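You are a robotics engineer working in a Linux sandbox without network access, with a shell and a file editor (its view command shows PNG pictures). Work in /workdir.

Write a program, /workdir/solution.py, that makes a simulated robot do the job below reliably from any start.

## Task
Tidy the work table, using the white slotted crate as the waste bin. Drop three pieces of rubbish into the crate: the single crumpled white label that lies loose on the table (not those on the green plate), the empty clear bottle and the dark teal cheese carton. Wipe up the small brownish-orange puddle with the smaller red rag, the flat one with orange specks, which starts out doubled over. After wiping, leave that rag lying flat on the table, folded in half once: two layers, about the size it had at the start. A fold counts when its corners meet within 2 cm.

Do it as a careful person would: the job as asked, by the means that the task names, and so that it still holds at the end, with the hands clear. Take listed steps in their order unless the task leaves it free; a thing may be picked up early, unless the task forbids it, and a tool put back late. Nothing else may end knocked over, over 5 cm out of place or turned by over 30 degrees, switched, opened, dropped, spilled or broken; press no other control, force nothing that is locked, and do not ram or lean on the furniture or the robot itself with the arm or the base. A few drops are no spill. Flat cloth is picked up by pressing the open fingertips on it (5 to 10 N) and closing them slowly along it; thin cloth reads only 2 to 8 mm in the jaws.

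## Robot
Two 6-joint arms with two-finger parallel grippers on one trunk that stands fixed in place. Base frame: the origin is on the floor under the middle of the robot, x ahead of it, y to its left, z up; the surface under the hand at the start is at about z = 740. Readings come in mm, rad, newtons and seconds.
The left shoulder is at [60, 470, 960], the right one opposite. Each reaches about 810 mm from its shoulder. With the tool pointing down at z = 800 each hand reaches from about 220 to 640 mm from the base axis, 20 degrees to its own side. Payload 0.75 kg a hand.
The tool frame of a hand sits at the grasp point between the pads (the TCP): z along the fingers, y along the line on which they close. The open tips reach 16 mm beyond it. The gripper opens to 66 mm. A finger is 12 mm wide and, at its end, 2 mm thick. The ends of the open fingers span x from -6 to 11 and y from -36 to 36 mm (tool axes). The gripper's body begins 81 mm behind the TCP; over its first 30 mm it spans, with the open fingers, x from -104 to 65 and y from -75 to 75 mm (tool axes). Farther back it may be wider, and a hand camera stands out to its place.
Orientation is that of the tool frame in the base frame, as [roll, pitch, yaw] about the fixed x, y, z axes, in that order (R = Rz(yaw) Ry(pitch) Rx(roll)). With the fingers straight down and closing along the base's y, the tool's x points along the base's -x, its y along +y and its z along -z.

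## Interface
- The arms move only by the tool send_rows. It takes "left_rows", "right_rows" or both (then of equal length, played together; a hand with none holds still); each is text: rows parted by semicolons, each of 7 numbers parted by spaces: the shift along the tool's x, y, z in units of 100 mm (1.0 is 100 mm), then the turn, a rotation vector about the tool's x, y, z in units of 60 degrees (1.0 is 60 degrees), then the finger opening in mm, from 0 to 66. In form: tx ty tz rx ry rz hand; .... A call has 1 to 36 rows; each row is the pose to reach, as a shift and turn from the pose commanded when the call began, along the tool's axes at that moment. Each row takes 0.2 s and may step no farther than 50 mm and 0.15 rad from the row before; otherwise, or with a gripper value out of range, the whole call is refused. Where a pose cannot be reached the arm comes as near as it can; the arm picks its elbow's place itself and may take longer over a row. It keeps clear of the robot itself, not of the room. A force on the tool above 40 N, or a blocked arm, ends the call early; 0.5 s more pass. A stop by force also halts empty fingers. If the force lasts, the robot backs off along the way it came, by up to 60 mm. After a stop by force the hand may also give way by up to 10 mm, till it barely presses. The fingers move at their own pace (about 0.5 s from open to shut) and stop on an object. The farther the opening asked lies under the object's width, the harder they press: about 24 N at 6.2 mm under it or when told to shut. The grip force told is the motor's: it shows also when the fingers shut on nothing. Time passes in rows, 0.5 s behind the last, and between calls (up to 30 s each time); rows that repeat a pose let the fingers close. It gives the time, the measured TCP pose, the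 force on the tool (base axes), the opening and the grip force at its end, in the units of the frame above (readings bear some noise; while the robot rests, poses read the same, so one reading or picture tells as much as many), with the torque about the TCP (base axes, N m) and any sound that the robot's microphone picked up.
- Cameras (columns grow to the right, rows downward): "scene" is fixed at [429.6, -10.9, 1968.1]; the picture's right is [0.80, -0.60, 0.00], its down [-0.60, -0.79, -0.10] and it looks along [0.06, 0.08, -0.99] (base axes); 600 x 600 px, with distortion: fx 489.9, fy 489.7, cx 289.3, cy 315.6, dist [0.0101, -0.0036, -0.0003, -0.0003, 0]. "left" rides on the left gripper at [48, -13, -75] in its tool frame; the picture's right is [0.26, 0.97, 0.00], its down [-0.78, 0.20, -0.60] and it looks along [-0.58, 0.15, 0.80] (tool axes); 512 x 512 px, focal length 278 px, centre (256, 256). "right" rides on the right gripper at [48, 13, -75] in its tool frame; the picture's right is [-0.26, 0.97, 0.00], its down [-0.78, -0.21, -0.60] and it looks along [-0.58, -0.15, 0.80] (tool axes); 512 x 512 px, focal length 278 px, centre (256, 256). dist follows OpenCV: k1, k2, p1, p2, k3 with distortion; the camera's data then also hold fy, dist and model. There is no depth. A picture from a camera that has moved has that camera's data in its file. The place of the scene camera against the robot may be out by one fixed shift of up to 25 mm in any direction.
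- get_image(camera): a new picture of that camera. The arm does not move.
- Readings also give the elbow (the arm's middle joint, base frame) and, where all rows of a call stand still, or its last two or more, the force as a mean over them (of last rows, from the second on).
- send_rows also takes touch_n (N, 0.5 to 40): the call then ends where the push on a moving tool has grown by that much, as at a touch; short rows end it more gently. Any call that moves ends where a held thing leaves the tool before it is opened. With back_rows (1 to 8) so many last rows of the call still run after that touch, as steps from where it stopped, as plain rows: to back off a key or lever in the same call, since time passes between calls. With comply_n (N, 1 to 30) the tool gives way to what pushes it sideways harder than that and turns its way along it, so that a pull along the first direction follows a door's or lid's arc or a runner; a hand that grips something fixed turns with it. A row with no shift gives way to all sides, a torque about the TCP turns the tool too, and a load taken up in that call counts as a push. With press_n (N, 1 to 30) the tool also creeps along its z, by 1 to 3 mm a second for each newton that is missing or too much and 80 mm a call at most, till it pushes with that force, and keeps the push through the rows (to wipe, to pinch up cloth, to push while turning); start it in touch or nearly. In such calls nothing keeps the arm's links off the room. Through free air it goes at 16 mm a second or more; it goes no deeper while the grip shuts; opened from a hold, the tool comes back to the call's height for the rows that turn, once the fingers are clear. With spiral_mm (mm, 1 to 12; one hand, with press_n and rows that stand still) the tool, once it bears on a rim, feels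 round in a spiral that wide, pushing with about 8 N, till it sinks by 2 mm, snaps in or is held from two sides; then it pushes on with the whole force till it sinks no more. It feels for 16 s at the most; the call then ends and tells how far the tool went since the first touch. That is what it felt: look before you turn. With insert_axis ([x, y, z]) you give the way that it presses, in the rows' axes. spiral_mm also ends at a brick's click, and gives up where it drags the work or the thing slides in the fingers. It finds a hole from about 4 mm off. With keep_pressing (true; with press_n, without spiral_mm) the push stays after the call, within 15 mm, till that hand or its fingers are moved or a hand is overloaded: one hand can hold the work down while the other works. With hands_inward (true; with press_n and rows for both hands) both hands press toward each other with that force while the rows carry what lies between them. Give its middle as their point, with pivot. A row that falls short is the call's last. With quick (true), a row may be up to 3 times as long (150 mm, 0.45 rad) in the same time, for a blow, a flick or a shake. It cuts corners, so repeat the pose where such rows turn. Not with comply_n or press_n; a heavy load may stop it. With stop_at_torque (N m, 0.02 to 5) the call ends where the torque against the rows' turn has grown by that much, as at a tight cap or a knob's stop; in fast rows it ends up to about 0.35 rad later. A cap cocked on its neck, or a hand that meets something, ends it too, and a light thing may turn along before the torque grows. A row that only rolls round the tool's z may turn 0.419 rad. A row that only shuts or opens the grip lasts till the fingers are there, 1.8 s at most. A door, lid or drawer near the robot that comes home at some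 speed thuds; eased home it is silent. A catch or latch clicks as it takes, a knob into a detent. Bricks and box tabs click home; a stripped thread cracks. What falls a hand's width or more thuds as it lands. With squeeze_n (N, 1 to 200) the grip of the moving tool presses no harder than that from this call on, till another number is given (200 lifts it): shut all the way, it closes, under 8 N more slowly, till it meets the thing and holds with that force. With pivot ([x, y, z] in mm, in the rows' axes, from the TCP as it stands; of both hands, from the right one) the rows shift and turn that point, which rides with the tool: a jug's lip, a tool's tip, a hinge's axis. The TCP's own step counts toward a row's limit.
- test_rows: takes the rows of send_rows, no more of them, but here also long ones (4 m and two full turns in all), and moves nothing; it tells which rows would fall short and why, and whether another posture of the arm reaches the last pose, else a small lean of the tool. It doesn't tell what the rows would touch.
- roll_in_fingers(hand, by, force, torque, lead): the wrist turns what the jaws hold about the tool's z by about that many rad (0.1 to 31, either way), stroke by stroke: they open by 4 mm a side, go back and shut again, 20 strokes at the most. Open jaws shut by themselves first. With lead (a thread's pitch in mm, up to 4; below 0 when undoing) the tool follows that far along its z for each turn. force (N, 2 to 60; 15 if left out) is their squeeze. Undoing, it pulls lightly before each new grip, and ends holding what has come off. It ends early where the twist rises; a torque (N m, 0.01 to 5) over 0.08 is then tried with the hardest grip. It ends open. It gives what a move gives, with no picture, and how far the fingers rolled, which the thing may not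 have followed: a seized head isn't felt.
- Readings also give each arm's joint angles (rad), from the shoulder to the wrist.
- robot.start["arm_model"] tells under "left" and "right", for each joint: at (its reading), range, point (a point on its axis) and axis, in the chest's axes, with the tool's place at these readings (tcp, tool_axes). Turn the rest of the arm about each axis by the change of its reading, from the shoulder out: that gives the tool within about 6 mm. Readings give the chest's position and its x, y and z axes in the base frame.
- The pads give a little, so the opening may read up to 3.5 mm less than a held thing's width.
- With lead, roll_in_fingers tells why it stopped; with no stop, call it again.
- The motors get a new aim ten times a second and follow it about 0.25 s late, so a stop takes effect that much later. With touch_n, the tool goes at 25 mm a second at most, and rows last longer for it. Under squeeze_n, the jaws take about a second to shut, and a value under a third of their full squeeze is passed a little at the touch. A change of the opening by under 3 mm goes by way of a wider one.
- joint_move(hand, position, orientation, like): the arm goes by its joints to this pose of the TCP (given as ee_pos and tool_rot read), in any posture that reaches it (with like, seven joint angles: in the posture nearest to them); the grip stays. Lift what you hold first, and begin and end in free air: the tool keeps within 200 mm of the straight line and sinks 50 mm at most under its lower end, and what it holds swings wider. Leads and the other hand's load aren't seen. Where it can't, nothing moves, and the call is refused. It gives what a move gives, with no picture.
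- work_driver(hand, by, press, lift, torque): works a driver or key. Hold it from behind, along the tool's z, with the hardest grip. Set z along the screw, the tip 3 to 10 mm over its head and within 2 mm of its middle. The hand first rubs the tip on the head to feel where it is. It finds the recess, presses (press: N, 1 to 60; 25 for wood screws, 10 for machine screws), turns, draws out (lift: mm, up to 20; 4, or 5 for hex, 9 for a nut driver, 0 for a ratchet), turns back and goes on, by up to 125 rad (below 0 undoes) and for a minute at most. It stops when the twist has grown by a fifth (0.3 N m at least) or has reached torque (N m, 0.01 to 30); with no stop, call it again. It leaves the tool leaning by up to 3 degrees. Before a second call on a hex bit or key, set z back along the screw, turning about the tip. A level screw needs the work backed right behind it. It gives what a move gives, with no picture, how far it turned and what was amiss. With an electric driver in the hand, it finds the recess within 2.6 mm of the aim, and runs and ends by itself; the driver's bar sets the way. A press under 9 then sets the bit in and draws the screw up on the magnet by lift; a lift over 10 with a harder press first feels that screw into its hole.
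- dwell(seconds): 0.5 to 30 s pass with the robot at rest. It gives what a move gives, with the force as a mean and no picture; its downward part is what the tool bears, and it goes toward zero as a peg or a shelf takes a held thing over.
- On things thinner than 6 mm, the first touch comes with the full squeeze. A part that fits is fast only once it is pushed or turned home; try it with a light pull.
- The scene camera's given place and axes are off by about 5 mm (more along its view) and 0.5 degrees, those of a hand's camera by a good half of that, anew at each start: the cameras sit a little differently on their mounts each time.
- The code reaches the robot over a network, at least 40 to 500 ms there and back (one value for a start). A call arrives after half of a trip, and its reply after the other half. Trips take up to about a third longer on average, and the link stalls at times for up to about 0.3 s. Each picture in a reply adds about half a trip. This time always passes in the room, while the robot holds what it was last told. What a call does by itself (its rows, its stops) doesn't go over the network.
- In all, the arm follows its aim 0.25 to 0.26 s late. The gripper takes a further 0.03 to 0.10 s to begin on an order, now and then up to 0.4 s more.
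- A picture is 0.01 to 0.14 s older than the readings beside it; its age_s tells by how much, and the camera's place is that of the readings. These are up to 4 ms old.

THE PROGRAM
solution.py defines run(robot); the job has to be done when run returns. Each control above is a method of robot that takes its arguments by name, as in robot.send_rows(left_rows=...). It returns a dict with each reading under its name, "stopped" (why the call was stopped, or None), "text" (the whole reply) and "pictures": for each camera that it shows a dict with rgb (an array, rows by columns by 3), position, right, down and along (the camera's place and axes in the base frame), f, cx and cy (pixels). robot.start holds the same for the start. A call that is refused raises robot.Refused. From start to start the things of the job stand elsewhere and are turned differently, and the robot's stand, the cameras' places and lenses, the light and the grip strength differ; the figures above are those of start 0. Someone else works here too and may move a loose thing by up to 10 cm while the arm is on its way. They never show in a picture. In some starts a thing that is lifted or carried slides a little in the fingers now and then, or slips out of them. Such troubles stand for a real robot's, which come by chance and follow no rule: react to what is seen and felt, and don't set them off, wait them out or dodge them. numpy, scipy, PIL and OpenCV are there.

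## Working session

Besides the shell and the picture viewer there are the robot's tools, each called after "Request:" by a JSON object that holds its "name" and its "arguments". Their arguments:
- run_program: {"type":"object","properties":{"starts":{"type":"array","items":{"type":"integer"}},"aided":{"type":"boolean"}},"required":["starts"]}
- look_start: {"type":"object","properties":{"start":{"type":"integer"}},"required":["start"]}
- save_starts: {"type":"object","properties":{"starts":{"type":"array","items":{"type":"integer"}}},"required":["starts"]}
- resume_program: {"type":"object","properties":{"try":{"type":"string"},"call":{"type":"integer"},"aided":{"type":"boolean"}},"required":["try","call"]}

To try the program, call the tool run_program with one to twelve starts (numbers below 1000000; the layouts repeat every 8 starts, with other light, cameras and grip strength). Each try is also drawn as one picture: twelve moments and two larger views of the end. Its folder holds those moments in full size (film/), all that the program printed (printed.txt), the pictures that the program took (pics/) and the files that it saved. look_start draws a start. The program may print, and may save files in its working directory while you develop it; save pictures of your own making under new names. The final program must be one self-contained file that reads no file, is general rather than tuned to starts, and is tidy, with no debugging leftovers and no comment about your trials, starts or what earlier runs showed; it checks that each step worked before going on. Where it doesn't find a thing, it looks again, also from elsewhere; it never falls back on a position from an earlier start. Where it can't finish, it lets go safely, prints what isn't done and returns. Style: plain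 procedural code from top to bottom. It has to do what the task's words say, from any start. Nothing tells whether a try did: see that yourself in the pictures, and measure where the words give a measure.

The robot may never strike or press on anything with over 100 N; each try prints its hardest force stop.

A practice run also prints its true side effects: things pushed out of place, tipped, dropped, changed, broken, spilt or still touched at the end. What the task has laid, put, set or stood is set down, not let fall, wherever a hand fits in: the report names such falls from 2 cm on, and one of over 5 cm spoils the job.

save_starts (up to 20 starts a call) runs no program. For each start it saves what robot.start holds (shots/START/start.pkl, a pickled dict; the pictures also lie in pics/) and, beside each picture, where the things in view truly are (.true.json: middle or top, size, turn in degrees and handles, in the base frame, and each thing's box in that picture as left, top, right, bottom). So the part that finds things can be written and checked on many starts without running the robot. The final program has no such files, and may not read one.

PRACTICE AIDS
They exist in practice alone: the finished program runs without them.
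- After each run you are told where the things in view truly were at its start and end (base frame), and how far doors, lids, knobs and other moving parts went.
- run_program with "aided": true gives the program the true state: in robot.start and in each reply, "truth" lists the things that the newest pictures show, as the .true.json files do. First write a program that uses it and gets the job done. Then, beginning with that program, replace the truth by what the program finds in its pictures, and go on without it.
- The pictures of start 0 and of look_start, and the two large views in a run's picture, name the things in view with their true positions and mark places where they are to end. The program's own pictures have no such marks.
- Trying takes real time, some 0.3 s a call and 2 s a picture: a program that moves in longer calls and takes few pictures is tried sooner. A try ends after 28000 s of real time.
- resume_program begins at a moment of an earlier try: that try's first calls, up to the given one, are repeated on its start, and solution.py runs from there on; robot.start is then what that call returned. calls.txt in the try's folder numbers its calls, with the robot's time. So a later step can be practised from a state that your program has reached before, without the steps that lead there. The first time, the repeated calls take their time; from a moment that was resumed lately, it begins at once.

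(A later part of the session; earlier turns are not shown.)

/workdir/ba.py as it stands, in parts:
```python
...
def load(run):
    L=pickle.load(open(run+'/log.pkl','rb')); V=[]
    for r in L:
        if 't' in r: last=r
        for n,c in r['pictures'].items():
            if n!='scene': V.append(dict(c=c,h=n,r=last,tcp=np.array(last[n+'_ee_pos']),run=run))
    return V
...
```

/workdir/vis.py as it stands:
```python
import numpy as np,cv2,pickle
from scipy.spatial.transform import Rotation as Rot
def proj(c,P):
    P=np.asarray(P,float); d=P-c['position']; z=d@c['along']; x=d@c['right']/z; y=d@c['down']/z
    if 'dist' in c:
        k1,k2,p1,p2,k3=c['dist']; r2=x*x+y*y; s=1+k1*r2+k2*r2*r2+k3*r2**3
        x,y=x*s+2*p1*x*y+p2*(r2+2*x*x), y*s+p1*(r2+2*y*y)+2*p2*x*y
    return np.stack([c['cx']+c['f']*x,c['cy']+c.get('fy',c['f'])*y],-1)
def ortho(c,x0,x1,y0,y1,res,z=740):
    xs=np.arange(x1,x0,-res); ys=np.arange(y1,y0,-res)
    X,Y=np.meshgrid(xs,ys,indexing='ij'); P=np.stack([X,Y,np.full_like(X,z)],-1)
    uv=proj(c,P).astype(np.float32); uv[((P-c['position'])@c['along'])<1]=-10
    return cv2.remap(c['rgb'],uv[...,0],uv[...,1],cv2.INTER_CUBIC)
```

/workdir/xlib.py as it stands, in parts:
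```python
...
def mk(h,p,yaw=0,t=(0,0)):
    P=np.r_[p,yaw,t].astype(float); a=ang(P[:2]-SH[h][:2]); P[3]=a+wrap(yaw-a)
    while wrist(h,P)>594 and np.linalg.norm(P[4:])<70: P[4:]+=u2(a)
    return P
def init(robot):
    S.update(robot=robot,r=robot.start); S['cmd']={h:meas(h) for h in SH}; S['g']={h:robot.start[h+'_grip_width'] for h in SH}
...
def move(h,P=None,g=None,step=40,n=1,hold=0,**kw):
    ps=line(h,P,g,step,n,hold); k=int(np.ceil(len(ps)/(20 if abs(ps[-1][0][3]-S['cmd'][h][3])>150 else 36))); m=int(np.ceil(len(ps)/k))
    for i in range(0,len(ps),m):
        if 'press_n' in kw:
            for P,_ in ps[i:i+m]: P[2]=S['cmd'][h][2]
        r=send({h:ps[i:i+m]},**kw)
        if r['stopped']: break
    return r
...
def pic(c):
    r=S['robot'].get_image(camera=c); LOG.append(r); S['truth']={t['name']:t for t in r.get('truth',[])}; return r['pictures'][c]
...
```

```bash
cd /workdir; python3 - <<'EOF'
import pickle
L=pickle.load(open('runs/010_start0/log.pkl','rb'))
for i,r in enumerate(L[:24]):
    T={t['name']:t for t in r.get('truth',[])}
    t=T.get('crumpled label')
    print(i+1,r.get('t'),list(r.get('pictures',{})),len(T),t and (t['centre'],t['own_corners']))
print(L[10]['text'][:900])
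EOF
```

```text
1 2.0 [] 10 ([360.0, 200.0, 742.0], [[342.0, 220.0, 740.0], [338.0, 184.0, 742.0], [378.0, 180.0, 742.0], [382.0, 216.0, 740.0]])
2 None ['scene'] 10 ([360.0, 200.0, 742.0], [[342.0, 220.0, 740.0], [338.0, 184.0, 742.0], [378.0, 180.0, 742.0], [382.0, 216.0, 740.0]])
3 5.5 [] 10 ([360.0, 200.0, 742.0], [[342.0, 220.0, 740.0], [338.0, 184.0, 742.0], [378.0, 180.0, 742.0], [382.0, 216.0, 740.0]])
4 8.7 [] 10 ([360.0, 200.0, 742.0], [[342.0, 220.0, 740.0], [338.0, 184.0, 742.0], [378.0, 180.0, 742.0], [382.0, 216.0, 740.0]])
5 10.1 [] 10 ([360.0, 200.0, 742.0], [[342.0, 220.0, 740.0], [338.0, 184.0, 742.0], [378.0, 180.0, 742.0], [382.0, 216.0, 740.0]])
6 11.1 [] 10 ([360.0, 200.0, 742.0], [[342.0, 220.0, 740.0], [338.0, 184.0, 742.0], [378.0, 180.0, 742.0], [382.0, 216.0, 740.0]])
7 11.8 [] 10 ([360.0, 200.0, 742.0], [[342.0, 220.0, 740.0], [338.0, 184.0, 742.0], [378.0, 180.0, 742.0], [382.0, 216.0, 740.0]])
8 12.6 [] 10 ([360.0, 200.0, 742.0], [[342.0, 220.0, 740.0], [338.0, 184.0, 742.0], [378.0, 180.0, 742.0], [382.0, 216.0, 740.0]])
9 14.8 [] 10 ([360.0, 200.0, 742.0], [[342.0, 220.0, 740.0], [338.0, 184.0, 742.0], [378.0, 180.0, 742.0], [382.0, 216.0, 740.0]])
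10 17.0 [] 10 ([360.0, 200.0, 742.0], [[342.0, 220.0, 740.0], [338.0, 184.0, 742.0], [378.0, 180.0, 742.0], [382.0, 216.0, 740.0]])
11 21.4 [] 10 ([359.0, 193.0, 752.0], [[339.0, 196.0, 740.0], [340.0, 188.0, 749.0], [379.0, 191.0, 748.0], [378.0, 190.0, 740.0]])
12 23.4 [] 10 ([339.0, 206.0, 826.0], [[318.0, 209.0, 815.0], [320.0, 201.0, 823.0], [358.0, 204.0, 821.0], [358.0, 203.0, 814.0]])
13 None ['left'] 10 ([338.0, 206.0, 826.0], [[318.0, 209.0, 815.0], [320.0, 201.0, 823.0], [358.0, 204.0, 822.0], [358.0, 203.0, 814.0]])
14 24.7 [] 10 ([318.0, 209.0, 905.0], [[298.0, 212.0, 895.0], [300.0, 204.0, 903.0], [338.0, 208.0, 901.0], [337.0, 207.0, 893.0]])
15 26.7 [] 10 ([318.0, 206.0, 1059.0], [[297.0, 209.0, 1048.0], [299.0, 201.0, 1056.0], [338.0, 205.0, 1054.0], [337.0, 203.0, 1047.0]])
16 30.0 [] 10 ([528.0, 276.0, 1061.0], [[525.0, 253.0, 1061.0], [531.0, 259.0, 1069.0], [536.0, 293.0, 1051.0], [540.0, 286.0, 1046.0]])
17 33.0 [] 10 ([729.0, 340.0, 1052.0], [[746.0, 336.0, 1068.0], [740.0, 345.0, 1066.0], [723.0, 342.0, 1032.0], [734.0, 341.0, 1031.0]])
18 35.8 [] 11 ([757.0, 335.0, 852.0], [[776.0, 331.0, 865.0], [770.0, 340.0, 865.0], [749.0, 338.0, 832.0], [759.0, 336.0, 831.0]])
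19 37.2 [] 11 ([778.0, 327.0, 846.0], [[766.0, 321.0, 865.0], [770.0, 341.0, 859.0], [797.0, 329.0, 834.0], [798.0, 317.0, 844.0]])
20 39.2 [] 11 ([959.0, -988.0, 1921.0], [[961.0, -982.0, 1894.0], [944.0, -967.0, 1920.0], [955.0, -993.0, 1947.0], [963.0, -1011.0, 1918.0]])
21 41.0 [] 10 ([-5.0, -1923.0, 1180.0], [[0.0, -1900.0, 1172.0], [-12.0, -1915.0, 1205.0], [-25.0, -1938.0, 1181.0], [2.0, -1930.0, 1157.0]])
22 None ['left'] 10 ([-95.0, -2133.0, 944.0], [[-110.0, -2145.0, 962.0], [-75.0, -2128.0, 960.0], [-76.0, -2136.0, 926.0], [-112.0, -2142.0, 929.0]])
23 43.2 [] 10 ([-316.0, -2577.0, 1528.0], [[-309.0, -2600.0, 1517.0], [-295.0, -2564.0, 1525.0], [-334.0, -2556.0, 1524.0], [-327.0, -2584.0, 1546.0]])
24 45.0 [] 10 ([439.0, -2627.0, 659.0], [[435.0, -2631.0, 633.0], [435.0, -2601.0, 657.0], [435.0, -2623.0, 683.0], [448.0, -2652.0, 660.0]])
t: 21.4
left_ee_pos: [354.5, 191.1, 756.0]
left_tool_rot: [3.12, -0.435, -0.115]
left_contact_force: [-5.1, -1.9, 6.5]
left_mean force: [-7.51, 1.96, 11.02]
left_torque: [0.06, -0.13, 0.05]
left_grip_width: 1.5
left_grip_force: 24.3
left_joint angles: [0.897, 0.482, 0.0, 2.147, -1.023, 0.337, -1.417]
left_elbow: [180.0, 320.0, 1198.0]
right_ee_pos: [300.7, -300.6, 994.5]
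right_tool_rot: [3.14, -0.011, 3.138]
right_contact_force: [4.8, 4.2, -0.2]
right_mean force: [5.13, 4.07, -0.52]
right_torque: [-0.14, 0.07, 0.0]
right_grip_width: 66.0
right_grip_force: 0.1
right_joint angles: [0.609, -0.182, 0.0, 1.991, 0.007, 1.339, 0.611]
right_elbow: [64.0, -466.9, 1266.0]
left joints allow a turn about the tool's z of: [1.571, -4.363]
chest position: [0.1, -0.1, 960.0]
chest axes: [[1.0, 0.0, 0.0002], [0.0, 1.0, 0.0002], [-0.0002, -0.0002, 1.0]]
```

```bash
cd /workdir; cat > x.py <<'EOF'
def run(robot):
    init(robot); h='left'; move(h,mk(h,[350,330,1230])); pic('scene'); out=[]
    r=move(h,g=40)
    for i in range(60):
        t={t['name']:t for t in r.get('truth',[])}.get('crumpled label')
        out.append((r.get('t'),t)); r=robot.test_rows(left_rows='0 0 0 0 0 0 40')
    print(list(r)); print(move(h)['t']); pickle.dump(out,open('tr.pkl','wb'))
EOF
cat xlib.py x.py > solution.py
```

```text
(no output)
```

Request:
{"name": "resume_program", "arguments": {"try": "runs/010_start0", "call": 15, "aided": true}}

```text
start 0: the program crashed; ended at 29 s after 2 calls; force stops 0; side effects: spoilt label is still touched; picture: runs/012_start0/film.png
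truly, at the start (base frame, mm): crumpled label middle [360.0, 200.0, 742.0], its own corners [[342.0, 220.0, 740.0], [338.0, 184.0, 742.0], [378.0, 180.0, 742.0], [382.0, 216.0, 740.0]], 100% lying open; slotted crate middle [785.0, 331.0, 812.0], turned -6.0 degrees; empty bottle middle [432.0, 248.0, 817.0], turned -44.0 degrees; cheese carton middle [320.0, 100.0, 757.0], turned -90.0 degrees; small rag middle [380.0, -20.0, 742.0], its own corners [[278.0, -24.0, 740.0], [300.0, -20.0, 743.0], [465.0, -64.0, 744.0], [446.0, -92.0, 740.0]], 69% lying open; white work table top [588.0, -83.0, 740.0], turned -90.0 degrees; bottle cap middle [432.0, 248.0, 888.0], turned -44.0 degrees; paper label middle [542.0, -141.0, 751.0], its own corners [[557.0, -165.0, 745.0], [565.0, -126.0, 748.0], [528.0, -119.0, 762.0], [518.0, -157.0, 753.0]], 100% lying open; paper label middle [526.0, -175.0, 750.0], its own corners [[505.0, -192.0, 756.0], [510.0, -152.0, 756.0], [548.0, -157.0, 746.0], [543.0, -197.0, 745.0]], 100% lying open; paper label middle [540.0, -151.0, 751.0], its own corners [[516.0, -141.0, 761.0], [552.0, -126.0, 752.0], [566.0, -162.0, 746.0], [528.0, -177.0, 749.0]], 100% lying open; glue cap middle [461.0, -271.0, 753.0], turned -56.0 degrees; paper label middle [537.0, -206.0, 748.0], its own corners [[516.0, -188.0, 753.0], [520.0, -228.0, 753.0], [559.0, -223.0, 746.0], [554.0, -184.0, 743.0]], 100% lying open; paper label middle [581.0, -115.0, 750.0], its own corners [[608.0, -107.0, 750.0], [573.0, -89.0, 759.0], [554.0, -123.0, 751.0], [589.0, -141.0, 743.0]], 100% lying open; bottle cap middle [690.0, -64.0, 888.0], turned -94.0 degrees; paper label middle [585.0, -125.0, 749.0], its own corners [[605.0, -106.0, 751.0], [604.0, -145.0, 744.0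], [564.0, -144.0, 746.0], [566.0, -105.0, 754.0]], 100% lying open; paper label middle [554.0, -193.0, 745.0], its own corners [[566.0, -219.0, 744.0], [529.0, -205.0, 750.0], [543.0, -167.0, 746.0], [580.0, -182.0, 743.0]], 100% lying open
truly, at the end (base frame, mm): crumpled label middle [322.0, 233.0, 1097.0], its own corners [[308.0, 249.0, 1090.0], [304.0, 240.0, 1096.0], [337.0, 221.0, 1089.0], [336.0, 223.0, 1082.0]], 31% lying open; slotted crate middle [785.0, 331.0, 812.0], turned -6.0 degrees; empty bottle middle [432.0, 248.0, 817.0], turned -44.0 degrees; cheese carton middle [320.0, 98.0, 757.0], turned -90.0 degrees; small rag middle [380.0, -20.0, 742.0], its own corners [[278.0, -24.0, 740.0], [300.0, -20.0, 743.0], [465.0, -64.0, 744.0], [446.0, -92.0, 740.0]], 69% lying open; white work table top [588.0, -83.0, 740.0], turned -90.0 degrees; bottle cap middle [432.0, 248.0, 888.0], turned -44.0 degrees; glue cap middle [461.0, -271.0, 753.0], turned -56.0 degrees; large rag middle [320.0, -520.0, 751.0], its own corners [[279.0, -423.0, 740.0], [336.0, -616.0, 740.0], [389.0, -595.0, 740.0], [337.0, -420.0, 740.0]], 43% lying open; paper label middle [537.0, -206.0, 748.0], its own corners [[516.0, -188.0, 753.0], [520.0, -228.0, 753.0], [559.0, -223.0, 746.0], [554.0, -184.0, 743.0]], 100% lying open; paper label middle [526.0, -175.0, 750.0], its own corners [[505.0, -192.0, 756.0], [510.0, -152.0, 756.0], [548.0, -157.0, 746.0], [543.0, -197.0, 745.0]], 100% lying open; paper label middle [545.0, -218.0, 748.0], its own corners [[521.0, -204.0, 751.0], [531.0, -242.0, 753.0], [569.0, -233.0, 746.0], [559.0, -194.0, 745.0]], 100% lying open; paper label middle [553.0, -232.0, 749.0], its own corners [[565.0, -207.0, 746.0], [528.0, -219.0, 752.0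], [542.0, -256.0, 757.0], [578.0, -244.0, 746.0]], 100% lying open; paper label middle [556.0, -237.0, 748.0], its own corners [[583.0, -243.0, 744.0], [562.0, -210.0, 743.0], [529.0, -231.0, 751.0], [551.0, -265.0, 753.0]], 100% lying open; paper label middle [554.0, -193.0, 745.0], its own corners [[566.0, -219.0, 744.0], [529.0, -205.0, 750.0], [543.0, -167.0, 746.0], [580.0, -182.0, 743.0]], 100% lying open; paper label middle [540.0, -151.0, 751.0], its own corners [[516.0, -141.0, 761.0], [552.0, -126.0, 752.0], [566.0, -162.0, 746.0], [528.0, -177.0, 749.0]], 100% lying open
  left 28.5 [ 321.7  230.4 1101.8] F [0.6, -0.7, -8.0] g 1.8 ['left hand out of reach, approached as far as the arm can']
Traceback (most recent call last):
  File "solution.py", line 86, in run
    init(robot); h='left'; move(h,mk(h,[350,330,1230])); pic('scene'); out=[]
                           ~~~~^^^^^^^^^^^^^^^^^^^^^^^^
  File "solution.py", line 49, in move
    r=send({h:ps[i:i+m]},**kw)
  File "solution.py", line 27, in send
    r=S['robot'].send_rows(**{h+'_rows':rowtext(h,ps) for h,ps in paths.items()},**kw); S['r']=r; LOG.append(r)
Refused: row 1 steps farther than a row can; nothing moved
```

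```bash
cd /workdir
cat > x.py <<'EOF'
def run(robot):
    init(robot); h='left'; out=[]
    move(h,mk(h,[350,400,1050],0,(30,0)),step=20); move(h,mk(h,[450,420,1280],0,(60,0)),step=20)
    r=move(h,g=40)
    for i in range(60):
        t={t['name']:t for t in r.get('truth',[])}.get('crumpled label')
        out.append((r.get('t'),t)); r=robot.test_rows(left_rows='0 0 0 0 0 0 40')
    pickle.dump(out,open('tr.pkl','wb')); print(list(r)); print(move(h)['t'])
EOF
cat xlib.py x.py > solution.py
```

```text
(no output)
```

Request:
{"name": "resume_program", "arguments": {"try": "runs/010_start0", "call": 15, "aided": true}}

```text
start 0: the program crashed; ended at 29 s after 2 calls; force stops 0; side effects: spoilt label is still touched; picture: runs/013_start0/film.png
truly, at the start (base frame, mm): crumpled label middle [360.0, 200.0, 742.0], its own corners [[342.0, 220.0, 740.0], [338.0, 184.0, 742.0], [378.0, 180.0, 742.0], [382.0, 216.0, 740.0]], 100% lying open; slotted crate middle [785.0, 331.0, 812.0], turned -6.0 degrees; empty bottle middle [432.0, 248.0, 817.0], turned -44.0 degrees; cheese carton middle [320.0, 100.0, 757.0], turned -90.0 degrees; small rag middle [380.0, -20.0, 742.0], its own corners [[278.0, -24.0, 740.0], [300.0, -20.0, 743.0], [465.0, -64.0, 744.0], [446.0, -92.0, 740.0]], 69% lying open; white work table top [588.0, -83.0, 740.0], turned -90.0 degrees; bottle cap middle [432.0, 248.0, 888.0], turned -44.0 degrees; paper label middle [542.0, -141.0, 751.0], its own corners [[557.0, -165.0, 745.0], [565.0, -126.0, 748.0], [528.0, -119.0, 762.0], [518.0, -157.0, 753.0]], 100% lying open; paper label middle [526.0, -175.0, 750.0], its own corners [[505.0, -192.0, 756.0], [510.0, -152.0, 756.0], [548.0, -157.0, 746.0], [543.0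, -197.0, 745.0]], 100% lying open; paper label middle [540.0, -151.0, 751.0], its own corners [[516.0, -141.0, 761.0], [552.0, -126.0, 752.0], [566.0, -162.0, 746.0], [528.0, -177.0, 749.0]], 100% lying open; glue cap middle [461.0, -271.0, 753.0], turned -56.0 degrees; paper label middle [537.0, -206.0, 748.0], its own corners [[516.0, -188.0, 753.0], [520.0, -228.0, 753.0], [559.0, -223.0, 746.0], [554.0, -184.0, 743.0]], 100% lying open; paper label middle [581.0, -115.0, 750.0], its own corners [[608.0, -107.0, 750.0], [573.0, -89.0, 759.0], [554.0, -123.0, 751.0], [589.0, -141.0, 743.0]], 100% lying open; bottle cap middle [690.0, -64.0, 888.0], turned -94.0 degrees; paper label middle [585.0, -125.0, 749.0], its own corners [[605.0, -106.0, 751.0], [604.0, -145.0, 744.0], [564.0, -144.0, 746.0], [566.0, -105.0, 754.0]], 100% lying open; paper label middle [554.0, -193.0, 745.0], its own corners [[566.0, -219.0, 744.0], [529.0, -205.0, 750.0], [543.0, -167.0, 746.0], [580.0, -182.0, 743.0]], 100% lying open
truly, at the end (base frame, mm): crumpled label middle [324.0, 253.0, 1060.0], its own corners [[312.0, 271.0, 1052.0], [307.0, 262.0, 1057.0], [339.0, 240.0, 1054.0], [339.0, 242.0, 1047.0]], 34% lying open; slotted crate middle [785.0, 331.0, 812.0], turned -6.0 degrees; empty bottle middle [432.0, 248.0, 817.0], turned -44.0 degrees; cheese carton middle [320.0, 98.0, 757.0], turned -90.0 degrees; small rag middle [380.0, -20.0, 742.0], its own corners [[278.0, -24.0, 740.0], [300.0, -20.0, 743.0], [465.0, -64.0, 744.0], [446.0, -92.0, 740.0]], 69% lying open; white work table top [588.0, -83.0, 740.0], turned -90.0 degrees; bottle cap middle [432.0, 248.0, 888.0], turned -44.0 degrees; glue cap middle [461.0, -271.0, 753.0], turned -56.0 degrees; large rag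 middle [320.0, -520.0, 751.0], its own corners [[279.0, -423.0, 740.0], [336.0, -616.0, 740.0], [389.0, -595.0, 740.0], [337.0, -420.0, 740.0]], 43% lying open; paper label middle [537.0, -206.0, 748.0], its own corners [[516.0, -188.0, 753.0], [520.0, -228.0, 753.0], [559.0, -223.0, 746.0], [554.0, -184.0, 743.0]], 100% lying open; paper label middle [526.0, -175.0, 750.0], its own corners [[505.0, -192.0, 756.0], [510.0, -152.0, 756.0], [548.0, -157.0, 746.0], [543.0, -197.0, 745.0]], 100% lying open; paper label middle [545.0, -218.0, 748.0], its own corners [[521.0, -204.0, 751.0], [531.0, -242.0, 753.0], [569.0, -233.0, 746.0], [559.0, -194.0, 745.0]], 100% lying open; paper label middle [553.0, -232.0, 749.0], its own corners [[565.0, -207.0, 746.0], [528.0, -219.0, 752.0], [542.0, -256.0, 757.0], [578.0, -244.0, 746.0]], 100% lying open; paper label middle [556.0, -237.0, 748.0], its own corners [[583.0, -243.0, 744.0], [562.0, -210.0, 743.0], [529.0, -231.0, 751.0], [551.0, -265.0, 753.0]], 100% lying open; paper label middle [554.0, -193.0, 745.0], its own corners [[566.0, -219.0, 744.0], [529.0, -205.0, 750.0], [543.0, -167.0, 746.0], [580.0, -182.0, 743.0]], 100% lying open; paper label middle [540.0, -151.0, 751.0], its own corners [[516.0, -141.0, 761.0], [552.0, -126.0, 752.0], [566.0, -162.0, 746.0], [528.0, -177.0, 749.0]], 100% lying open
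  left 28.6 [ 322.9  250.2 1065.4] F [7.4, -9.6, 5.9] g 1.8 ['left hand out of reach, approached as far as the arm can']
Traceback (most recent call last):
  File "solution.py", line 87, in run
    move(h,mk(h,[350,400,1050],0,(30,0)),step=20); move(h,mk(h,[450,420,1280],0,(60,0)),step=20)
    ~~~~^^^^^^^^^^^^^^^^^^^^^^^^^^^^^^^^^^^^^^^^^
  File "solution.py", line 49, in move
    r=send({h:ps[i:i+m]},**kw)
  File "solution.py", line 27, in send
    r=S['robot'].send_rows(**{h+'_rows':rowtext(h,ps) for h,ps in paths.items()},**kw); S['r']=r; LOG.append(r)
Refused: row 1 steps farther than a row can; nothing moved
```

```bash
cd /workdir; python3 - <<'EOF'
import pickle,numpy as np,glob
L=pickle.load(open(sorted(glob.glob('runs/*/tr.pkl'))[-1],'rb'))
for t,l in L[:45]:
    if l:
        C=np.array(l['own_corners']); print(t,*np.array(l['centre']).astype(int),'|',*np.linalg.norm(C-np.roll(C,1,0),axis=1).astype(int))
EOF
head -12 runs/013*/calls.txt
```

```text
1 2.0 s send_rows
2 2.1 s get_image
3 5.5 s send_rows
4 8.7 s send_rows
5 10.1 s send_rows
6 11.1 s send_rows
7 11.8 s send_rows
8 12.6 s send_rows
9 14.8 s send_rows
10 17.0 s send_rows
11 21.4 s send_rows
12 23.4 s send_rowsTraceback (most recent call last):
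  File "<stdin>", line 2, in <module>
IndexError: list index out of range
```

```bash
cd /workdir; cat kin.py; python3 - <<'EOF'
import pickle
s=pickle.load(open('shots/0/start.pkl','rb'))
print([k for k in s]); 
for h in ('left','right'):
    m=s['arm_model'][h]
    print(h,{k:v for k,v in m.items() if k!='joints'})
    for j in m.get('joints',[]): print('  ',j)
EOF
grep -c . runs/013*/calls.txt; tail -3 runs/013*/calls.txt
```

```text
import numpy as np,pickle
from scipy.spatial.transform import Rotation as Rot
J6=[0,1,3,4,5,6]
def model(s,h):
    m=s['arm_model'][h]; c=np.array(s['chest position'])
    return dict(at=np.array(m['at'])[J6],pt=np.array(m['point'])[J6]+c,ax=np.array(m['axis'])[J6],tcp=np.array(m['tcp'])+c,R=Rot.from_matrix(np.array(m['tool_axes']).T).as_matrix(),rng=np.array(m['range'])[J6])
def fk(m,q):
    R=np.eye(3);t=np.zeros(3);ax=[];pt=[]
    for a,p,d in zip(m['ax'],m['pt'],q-m['at']):
        ax.append(R@a);pt.append(R@p+t); Q=Rot.from_rotvec(a/np.linalg.norm(a)*d).as_matrix(); t=t+R@(p-Q@p); R=R@Q
    p=R@m['tcp']+t; ax=np.array(ax)
    return p,R@m['R'],np.vstack([np.cross(ax,p-np.array(pt)).T,ax.T])
def ik(m,p,R,q):
    for _ in range(30):
        a,A,J=fk(m,q); e=np.r_[p-a,Rot.from_matrix(R@A.T).as_rotvec()]
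        d=np.linalg.solve(J,e); q=q+d*min(1,0.3/abs(d).max())
        if abs(d).max()<1e-6: break
    return q
['stopped', 'text', 't', 'left_ee_pos', 'left_tool_rot', 'left_contact_force', 'left_torque', 'left_grip_width', 'left_grip_force', 'left_joint angles', 'left_elbow', 'right_ee_pos', 'right_tool_rot', 'right_contact_force', 'right_torque', 'right_grip_width', 'right_grip_force', 'right_joint angles', 'right_elbow', 'chest position', 'chest axes', 'pictures', 'arm_model']
left {'at': [0.86813, 0.09233, 0.0, 1.2905, 0.00105, 1.76976, 0.86673], 'range': [[-3.05433, 3.05433], [-1.81514, 1.22173], [0.0, 0.0], [0.03491, 3.10669], [-3.05433, 3.05433], [-1.8326, 2.19911], [-3.05433, 3.05433]], 'point': [[60.0, 470.0, -48.0], [60.0, 470.0, 0.0], [60.0, 470.0, 0.0], [116.2, 403.6, 293.2], [243.2, 253.7, 330.6], [306.7, 178.7, 349.3], [305.9, 179.5, 244.5]], 'axis': [[0.0, 0.0, -1.0], [0.7631, 0.6463, 0.0], [0.0, 0.0, 0.0], [0.7631, 0.6463, 0.0], [-0.6349, 0.7497, -0.1868], [0.7632, 0.6461, -0.0011], [0.0079, -0.0077, 0.9999]], 'slides': [False, False, False, False, False, False, False], 'tcp': [305.2, 180.3, 149.5], 'tool_axes': [[-1.0, 0.0008, 0.0071], [0.0008, 1.0, 0.0077], [-0.0071, 0.0077, -0.9999]]}
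right {'at': [1.07966, 0.47647, 0.0, 0.85661, 0.00017, 1.82177, 1.07861], 'range': [[-3.05433, 3.05433], [-1.81514, 1.22173], [0.0, 0.0], [0.03491, 3.10669], [-3.05433, 3.05433], [-1.8326, 2.19911], [-3.05433, 3.05433]], 'point': [[60.0, -470.0, -48.1], [60.0, -470.0, 0.0], [60.0, -470.0, 0.0], [149.8, -302.0, 239.3], [241.5, -130.6, 286.3], [287.3, -44.9, 309.9], [286.7, -46.1, 205.2]], 'axis': [[0.0, 0.0, 1.0], [-0.8818, 0.4716, 0.0], [0.0, 0.0, 0.0], [-0.8818, 0.4716, 0.0], [0.4583, 0.857, 0.2354], [-0.8818, 0.4716, 0.0002], [-0.0065, -0.0117, -0.9999]], 'slides': [False, False, False, False, False, False, False], 'tcp': [286.1, -47.2, 110.2], 'tool_axes': [[-1.0, -0.0003, 0.0057], [-0.0004, 0.9999, -0.0117], [-0.0057, -0.0117, -0.9999]]}
16
14 24.7 s send_rows
15 26.7 s send_rows
16 28.6 s send_rows
```

```bash
cd /workdir; cat pnp.py; ls shots/1 shots/1/pics; python3 - <<'EOF'
import json,glob
f=glob.glob('shots/1/pics/*left*true.json')+glob.glob('shots/1/*left*true.json')
d=json.load(open(f[0])); print(type(d)); 
for t in (d if isinstance(d,list) else d['things'])[:3]: print(t)
EOF
```

```text
from vis import *
import json,itertools
from scipy.optimize import least_squares
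def pts(t):
    if 'size' in t and 'centre' in t and t.get('tilt',0)==0:
        s=np.array(t['size'])/2; R=Rot.from_euler('z',t['yaw'],degrees=True).as_matrix()
        if t['name'] in('cheese carton',): pass
        elif t['name']=='slotted crate': s=s[[1,0,2]] if 0 else s
        return np.array([t['centre']+R@(s*k) for k in itertools.product((-1,1),repeat=3)])
for i in range(16):
    s=pickle.load(open(f'shots/{i}/start.pkl','rb'))
    for cn in('left','right','scene'):
        c=s['pictures'][cn]; T=json.load(open(f'shots/{i}/pics/000_{cn}.true.json'))['things']; W=c['rgb'].shape[0]
        obs=[(pts(t),np.array(t['box']),t['name']) for t in T if 'box' in t and pts(t) is not None]
        def res(x):
            d=dict(c); R=Rot.from_rotvec(np.radians(x[3:])).as_matrix(); d['position']=c['position']+x[:3]
            for k in('right','down','along'): d[k]=R@c[k]
            o=[]
            for P,b,n in obs:
                uv=proj(d,P); e=np.r_[uv.min(0),uv.max(0)]-b; o+=list(e[(b>1)&(b<W-2)])
            return np.r_[o,x[:3]/30,x[3:]/10]
        r=least_squares(res,np.zeros(6),loss='soft_l1')
        print(i,cn,len(r.fun)-6,np.round(r.x,1),round(np.median(abs(r.fun[:-6])),2) if len(r.fun)>6 else '', end=' | ')
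    print()
shots/1:
pics
start.pkl

shots/1/pics:
000_left.json
000_left.png
000_left.true.json
000_right.json
000_right.png
000_right.true.json
000_scene.json
000_scene.png
000_scene.true.json
<class 'dict'>
{'name': 'crumpled label', 'centre': [360.0, 250.0, 742.0], 'corners': [[382.0, 266.0, 740.0], [342.0, 270.0, 740.0], [338.0, 234.0, 742.0], [378.0, 230.0, 742.0]], 'top_z': 744.0, 'own_corners': [[342.0, 270.0, 740.0], [338.0, 234.0, 742.0], [378.0, 230.0, 742.0], [382.0, 266.0, 740.0]], 'lies_open': 1.0, 'box': [255, 125, 284, 156]}
{'name': 'slotted crate', 'centre': [785.0, 295.0, 812.0], 'size': [323.0, 461.0, 145.0], 'yaw': -91.0, 'tilt': 0, 'foot_top_z': [740.0, 885.0], 'handles': [[561.0, 298.0, 871.0], [1009.0, 292.0, 871.0]], 'box': [157, 235, 350, 417]}
{'name': 'empty bottle', 'centre': [426.0, 203.0, 817.0], 'size': [50.0, 48.0, 154.0], 'yaw': -29.0, 'tilt': 0, 'foot_top_z': [740.0, 894.0], 'box': [212, 159, 247, 213]}
```

```bash
cd /workdir; python3 - <<'EOF'
import cv2,numpy as np
im=cv2.imread('runs/010_start8/pics/048_left.png')
cv2.imwrite('v/a.png',cv2.resize(im[0:340,140:400],None,fx=3,fy=3,interpolation=cv2.INTER_CUBIC))
EOF
cat runs/010_start8/pics/048_left.json
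```

```text
{"position": [306.9, 148.3, 876.3], "right": [0.9601, 0.2795, 0.0082], "down": [0.2176, -0.7653, 0.6057], "along": [0.1756, -0.5798, -0.7956], "f": 277.8, "cx": 256.0, "cy": 256.0, "age_s": 0.023}
```

View /workdir/v/a.png

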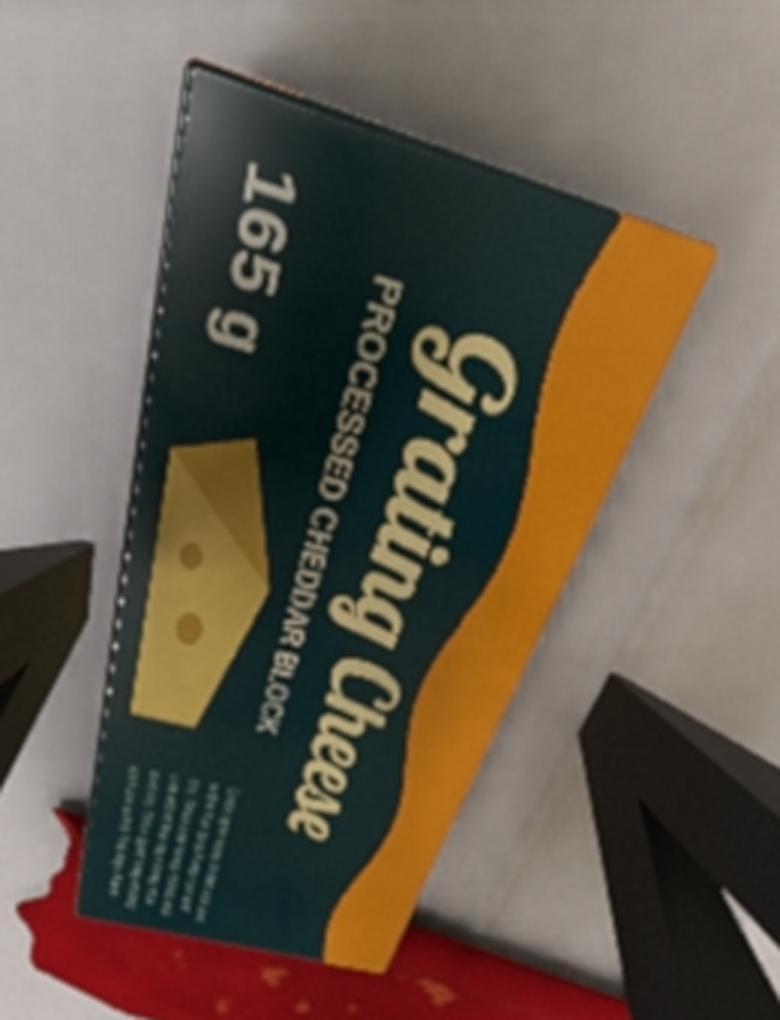

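```bash
cd /workdir; cat > cal.py <<'EOF'
import cv2,numpy as np,glob,json,sys,re
from scipy.spatial.transform import Rotation as Rot
np.set_printoptions(suppress=True,precision=1,linewidth=200)
im=cv2.imread('runs/010_start8/pics/048_left.png')
C=(np.array([(186,60),(720,250),(386,975),(77,913)])+0.5)/3-0.5+[140,0]
W=np.array([(-29,61),(29,61),(29,-61),(-29,-61)],float)
H=cv2.getPerspectiveTransform(np.float32(C),np.float32((W*[1,-1]+[29,61])*3)); ref=cv2.warpPerspective(im,H,(174,366),flags=cv2.INTER_CUBIC)
gref=cv2.cvtColor(ref,cv2.COLOR_BGR2GRAY); sift=cv2.SIFT_create(contrastThreshold=0.02); k0,d0=sift.detectAndCompute(gref,None)
def solve(f,cxy):
    c={k:np.array(v) for k,v in json.load(open(f[:-4]+'.json')).items()}; g=cv2.imread(f,0)
    Rc=np.array([c['right'],c['down'],c['along']]); K=np.array([[c['f'],0,c['cx']-.5],[0,c['f'],c['cy']-.5],[0,0,1]])
    A=np.array([[1/3,0,cxy[0]-29-40],[0,-1/3,cxy[1]+61+40],[0,0,1]]); G=K@np.c_[Rc[:,:2],Rc@([0,0,775]-c['position'])]@A
    o=cv2.warpPerspective(g,G,(414,606),flags=cv2.INTER_CUBIC|cv2.WARP_INVERSE_MAP)
    k,d=sift.detectAndCompute(o,None)
    if d is None or len(k)<10: return
    m=[a for a,b in cv2.BFMatcher().knnMatch(d0,d,k=2) if a.distance<0.8*b.distance]
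    if len(m)<8: return
    h,inl=cv2.findHomography(np.float32([k0[a.queryIdx].pt for a in m]),np.float32([k[a.trainIdx].pt for a in m]),cv2.RANSAC,2.5)
    if h is None or inl.sum()<10: return
    p=np.float32([k0[a.queryIdx].pt for a in m])[inl[:,0]>0]; q=np.float32([k[a.trainIdx].pt for a in m])[inl[:,0]>0]
    uv=cv2.perspectiveTransform(q[None].astype(float),G)[0]; P=np.c_[p[:,0]/3-29+cxy[0],61-p[:,1]/3+cxy[1],np.full(len(p),775)]
    ok,r,t=cv2.solvePnP(P,uv,K,None,cv2.Rodrigues(Rc)[0],(-Rc@c['position'])[:,None].copy(),True)
    R=cv2.Rodrigues(r)[0]; return int(inl.sum()),Rot.from_matrix(R.T@Rc).as_rotvec(degrees=True),-R.T@t[:,0]-c['position'],c['position'],c['along']
if __name__=='__main__':
  for f in sorted(sum([glob.glob(a) for a in sys.argv[1:]],[]),key=lambda f:(int(re.search(r'(start|shots/)(\d+)',f)[2])%8,f[-8:],f)):
    s=int(re.search(r'(start|shots/)(\d+)',f)[2]); r=solve(f,(320,100+[0,50,50,0,150,0,50,0][s%8]))
    if r and r[0]>=15: print(s%8,f.replace('/pics','')[5:-4],r[0],'rot',r[1],'dp',r[2].round().astype(int),'at',r[3].astype(int),'look',int(np.degrees(np.arctan2(r[4][1],r[4][0]))))
EOF
python3 cal.py 'runs/00[478]*/pics/*t.png' 'runs/01[01]*/pics/*t.png' | grep -v '/000_' | cut -c1-130 | head -70
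```

```text
0 004_start0/005_right 57 rot [-0.6 -2.5  2.9] dp [-12  -2   2] at [ 255  -51 1080] look -14
0 004_start0/010_right 71 rot [-0.5 -2.8  3.2] dp [-11  -1   0] at [301 -30 980] look -14
0 004_start0/012_right 34 rot [-1.  -2.8  3.6] dp [-9  0  1] at [292 -28 915] look -13
0 004_start0/024_right 44 rot [-1.7 -2.7  3.4] dp [-7 -2  2] at [322 -81 886] look 39
0 004_start16/005_right 132 rot [-1.  -1.8  2.7] dp [-5 -4  1] at [ 250  -50 1074] look -14
0 004_start16/010_right 44 rot [-1.1 -2.2  3.1] dp [-5 -3  0] at [298 -31 980] look -14
0 004_start16/025_right 36 rot [-1.8 -2.1  3.4] dp [ 1 -3  0] at [319 -81 887] look 39
0 004_start8/005_right 68 rot [-0.6 -2.5  3. ] dp [-5 -9 -1] at [ 251  -49 1080] look -13
0 004_start8/010_right 65 rot [-0.8 -2.2  3.2] dp [-2 -7 -1] at [300 -27 979] look -13
0 004_start8/012_right 17 rot [-1.8 -3.6  3.7] dp [-5 -4 -1] at [292 -24 914] look -13
0 004_start8/020_right 29 rot [ 26.6  11.4 -58.5] dp [ -841389 -1235160    -2075] at [ 384 -245  926] look 76
0 004_start8/025_right 41 rot [-1.8 -2.5  3.5] dp [ 2 -3  2] at [319 -77 885] look 39
0 007_start8/020_right 15 rot [ 13.1  34.6 -11.1] dp [  81739 -669821    -118] at [ 405 -109  836] look 61
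0 010_start0/077_right 19 rot [65.4 -3.5 35.3] dp [-245332 -915969    -242] at [286   1 833] look -13
0 004_start0/036_left 95 rot [ 1.1 -0.2 -0.9] dp [ 2  2 -2] at [ 250   89 1077] look 14
0 004_start0/038_left 140 rot [ 1.3  2.4 -1. ] dp [14  1  0] at [ 280  116 1030] look 14
0 004_start0/040_left 102 rot [ 1.1 -0.1 -1.1] dp [ 3  1 -3] at [252   7 976] look 14
0 004_start0/042_left 126 rot [ 1.5 -0.6 -1. ] dp [ 3  0 -5] at [271   6 908] look 14
0 004_start0/047_left 42 rot [-0.4 -0.3 -0.9] dp [ 2  2 -3] at [337 101 939] look -76
0 004_start0/050_left 56 rot [ 1.5 -1.2 -1.1] dp [-1  2 -6] at [292 -38 927] look 54
0 004_start0/052_left 110 rot [ 1.4  0.4 -1. ] dp [ 4  2 -3] at [251 125 905] look 16
0 004_start0/054_left 78 rot [ 1.1 -0.3 -1.2] dp [ 1  0 -4] at [316  36 940] look 37
0 004_start16/037_left 87 rot [ 2.3 -0.7 -0.9] dp [-9 -6  4] at [ 251   93 1073] look 14
0 004_start16/039_left 136 rot [ 1.2  3.5 -1.3] dp [10  0  7] at [ 284  118 1030] look 14
0 004_start16/041_left 84 rot [ 2.  -0.7 -1.1] dp [-7 -3  1] at [255   9 975] look 14
0 004_start16/044_left 167 rot [ 1.4  0.3 -1.3] dp [-3 -1  3] at [273   6 910] look 14
0 004_start16/049_left 72 rot [ 0.9  1.8 -1.2] dp [6 6 4] at [338  98 940] look -75
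0 004_start16/051_left 48 rot [ 1.  -0.8 -1.2] dp [-5 -3  2] at [293 -39 926] look 54
0 004_start16/054_left 116 rot [ 1.4  1.  -1.2] dp [-3  0  5] at [250 128 904] look 16
0 004_start16/056_left 86 rot [ 1.  -0.8 -1.5] dp [-6 -2  5] at [319  37 940] look 38
0 004_start8/037_left 36 rot [ 2.2  0.6 -0.4] dp [-1 -5  6] at [ 250   89 1075] look 14
0 004_start8/039_left 81 rot [ 0.3  0.9 -0.8] dp [0 4 5] at [ 280  117 1029] look 14
0 004_start8/041_left 61 rot [ 1.6 -0.4 -0.6] dp [-5 -2  3] at [252   8 976] look 14
0 004_start8/044_left 143 rot [ 1.6 -0.6 -0.7] dp [-4 -1  1] at [271   6 910] look 14
0 004_start8/049_left 108 rot [ 0.5  3.  -0.5] dp [9 6 3] at [337  99 938] look -75
0 004_start8/051_left 37 rot [ 1.5 -2.  -0.7] dp [-7 -3 -1] at [292 -38 926] look 54
0 004_start8/054_left 125 rot [ 2.1  1.2 -0.4] dp [-2 -2  6] at [250 126 906] look 16
0 004_start8/056_left 85 rot [ 1.1 -0.8 -0.9] dp [-4 -1  6] at [317  37 940] look 37
0 008_start0/017_left 16 rot [ 45.1 -57.1 -47.1] dp [-1103    99  -190] at [289 143 842] look 43
0 008_start0/057_left 62 rot [  1.4   2.4 -13.8] dp [  9 -24  -3] at [304 144 882] look -70
0 008_start8/012_left 20 rot [ 2.5 -0.3 -0. ] dp [-1 -2 -1] at [289 141 800] look 43
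0 008_start8/061_left 203 rot [ 1.3  2.  -6.1] dp [  4 -10   5] at [303 143 881] look -68
0 010_start0/016_left 77 rot [ 1.7  0.8 -0.5] dp [ 5  3 -4] at [350 214 919] look -151
0 010_start0/046_left 121 rot [ 1.3  1.8 -0.9] dp [ 6  1 -2] at [304 147 875] look -73
0 010_start8/017_left 103 rot [ 1.1  1.1 -0.1] dp [7 6 4] at [347 214 915] look -151
0 010_start8/048_left 390 rot [ 1.3  1.7 -0.6] dp [3 9 5] at [306 148 876] look -73
0 011_start0/016_left 73 rot [ 1.7  0.7 -0.6] dp [ 5  2 -4] at [350 214 918] look -151
0 011_start8/017_left 83 rot [ 1.5  1.7 -0.2] dp [9 5 5] at [346 207 926] look -144
1 010_start9/020_left 93 rot [ 0.4  0.1 -2.3] dp [-1  2 -1] at [349 264 928] look -148
1 010_start9/050_left 136 rot [ 0.5  0.5 -2. ] dp [ 2  1 -1] at [306 198 877] look -73
3 010_start3/082_right 15 rot [ 37.5 -23.3  10. ] dp [  10   25 -155] at [241 -44 948] look -15
3 008_start11/010_left 23 rot [ 1.8 -0.8 -0.6] dp [6 3 3] at [369 217 859] look -131
3 008_start11/061_left 19 rot [-20.6 -49.2 -64.1] dp [ 183   16 -131] at [186 292 934] look -93
3 008_start3/009_left 69 rot [ 2.1  0.1 -1.4] dp [ 8 -2  2] at [370 217 857] look -131
3 008_start3/060_left 24 rot [ 1.7  0.9 -3.1] dp [15  7  6] at [182 285 933] look -93
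3 010_start3/017_left 120 rot [ 1.8  0.5 -0.9] dp [7 0 0] at [345 215 913] look -151
3 010_start3/048_left 152 rot [ 1.9  1.9 -1.5] dp [9 5 3] at [305 149 876] look -73
3 011_start11/017_left 101 rot [ 1.8  0.3 -0.8] dp [8 4 1] at [346 216 917] look -150
3 011_start3/017_left 121 rot [ 1.9  0.5 -0.8] dp [7 0 1] at [344 215 914] look -151
4 011_start12/015_left 33 rot [ 1.8 -2.2 -3.3] dp [-8 -4 -1] at [365 361 922] look 124
4 011_start4/015_left 74 rot [ 0.9 -0.2 -3.8] dp [-1 -2  1] at [362 361 927] look 125
5 011_start13/016_left 40 rot [-2.   3.   4.3] dp [ 5 19 -7] at [348 215 919] look -151
5 011_start5/016_left 58 rot [-2.8  2.8  4.3] dp [ 7 14 -3] at [348 214 923] look -151
```

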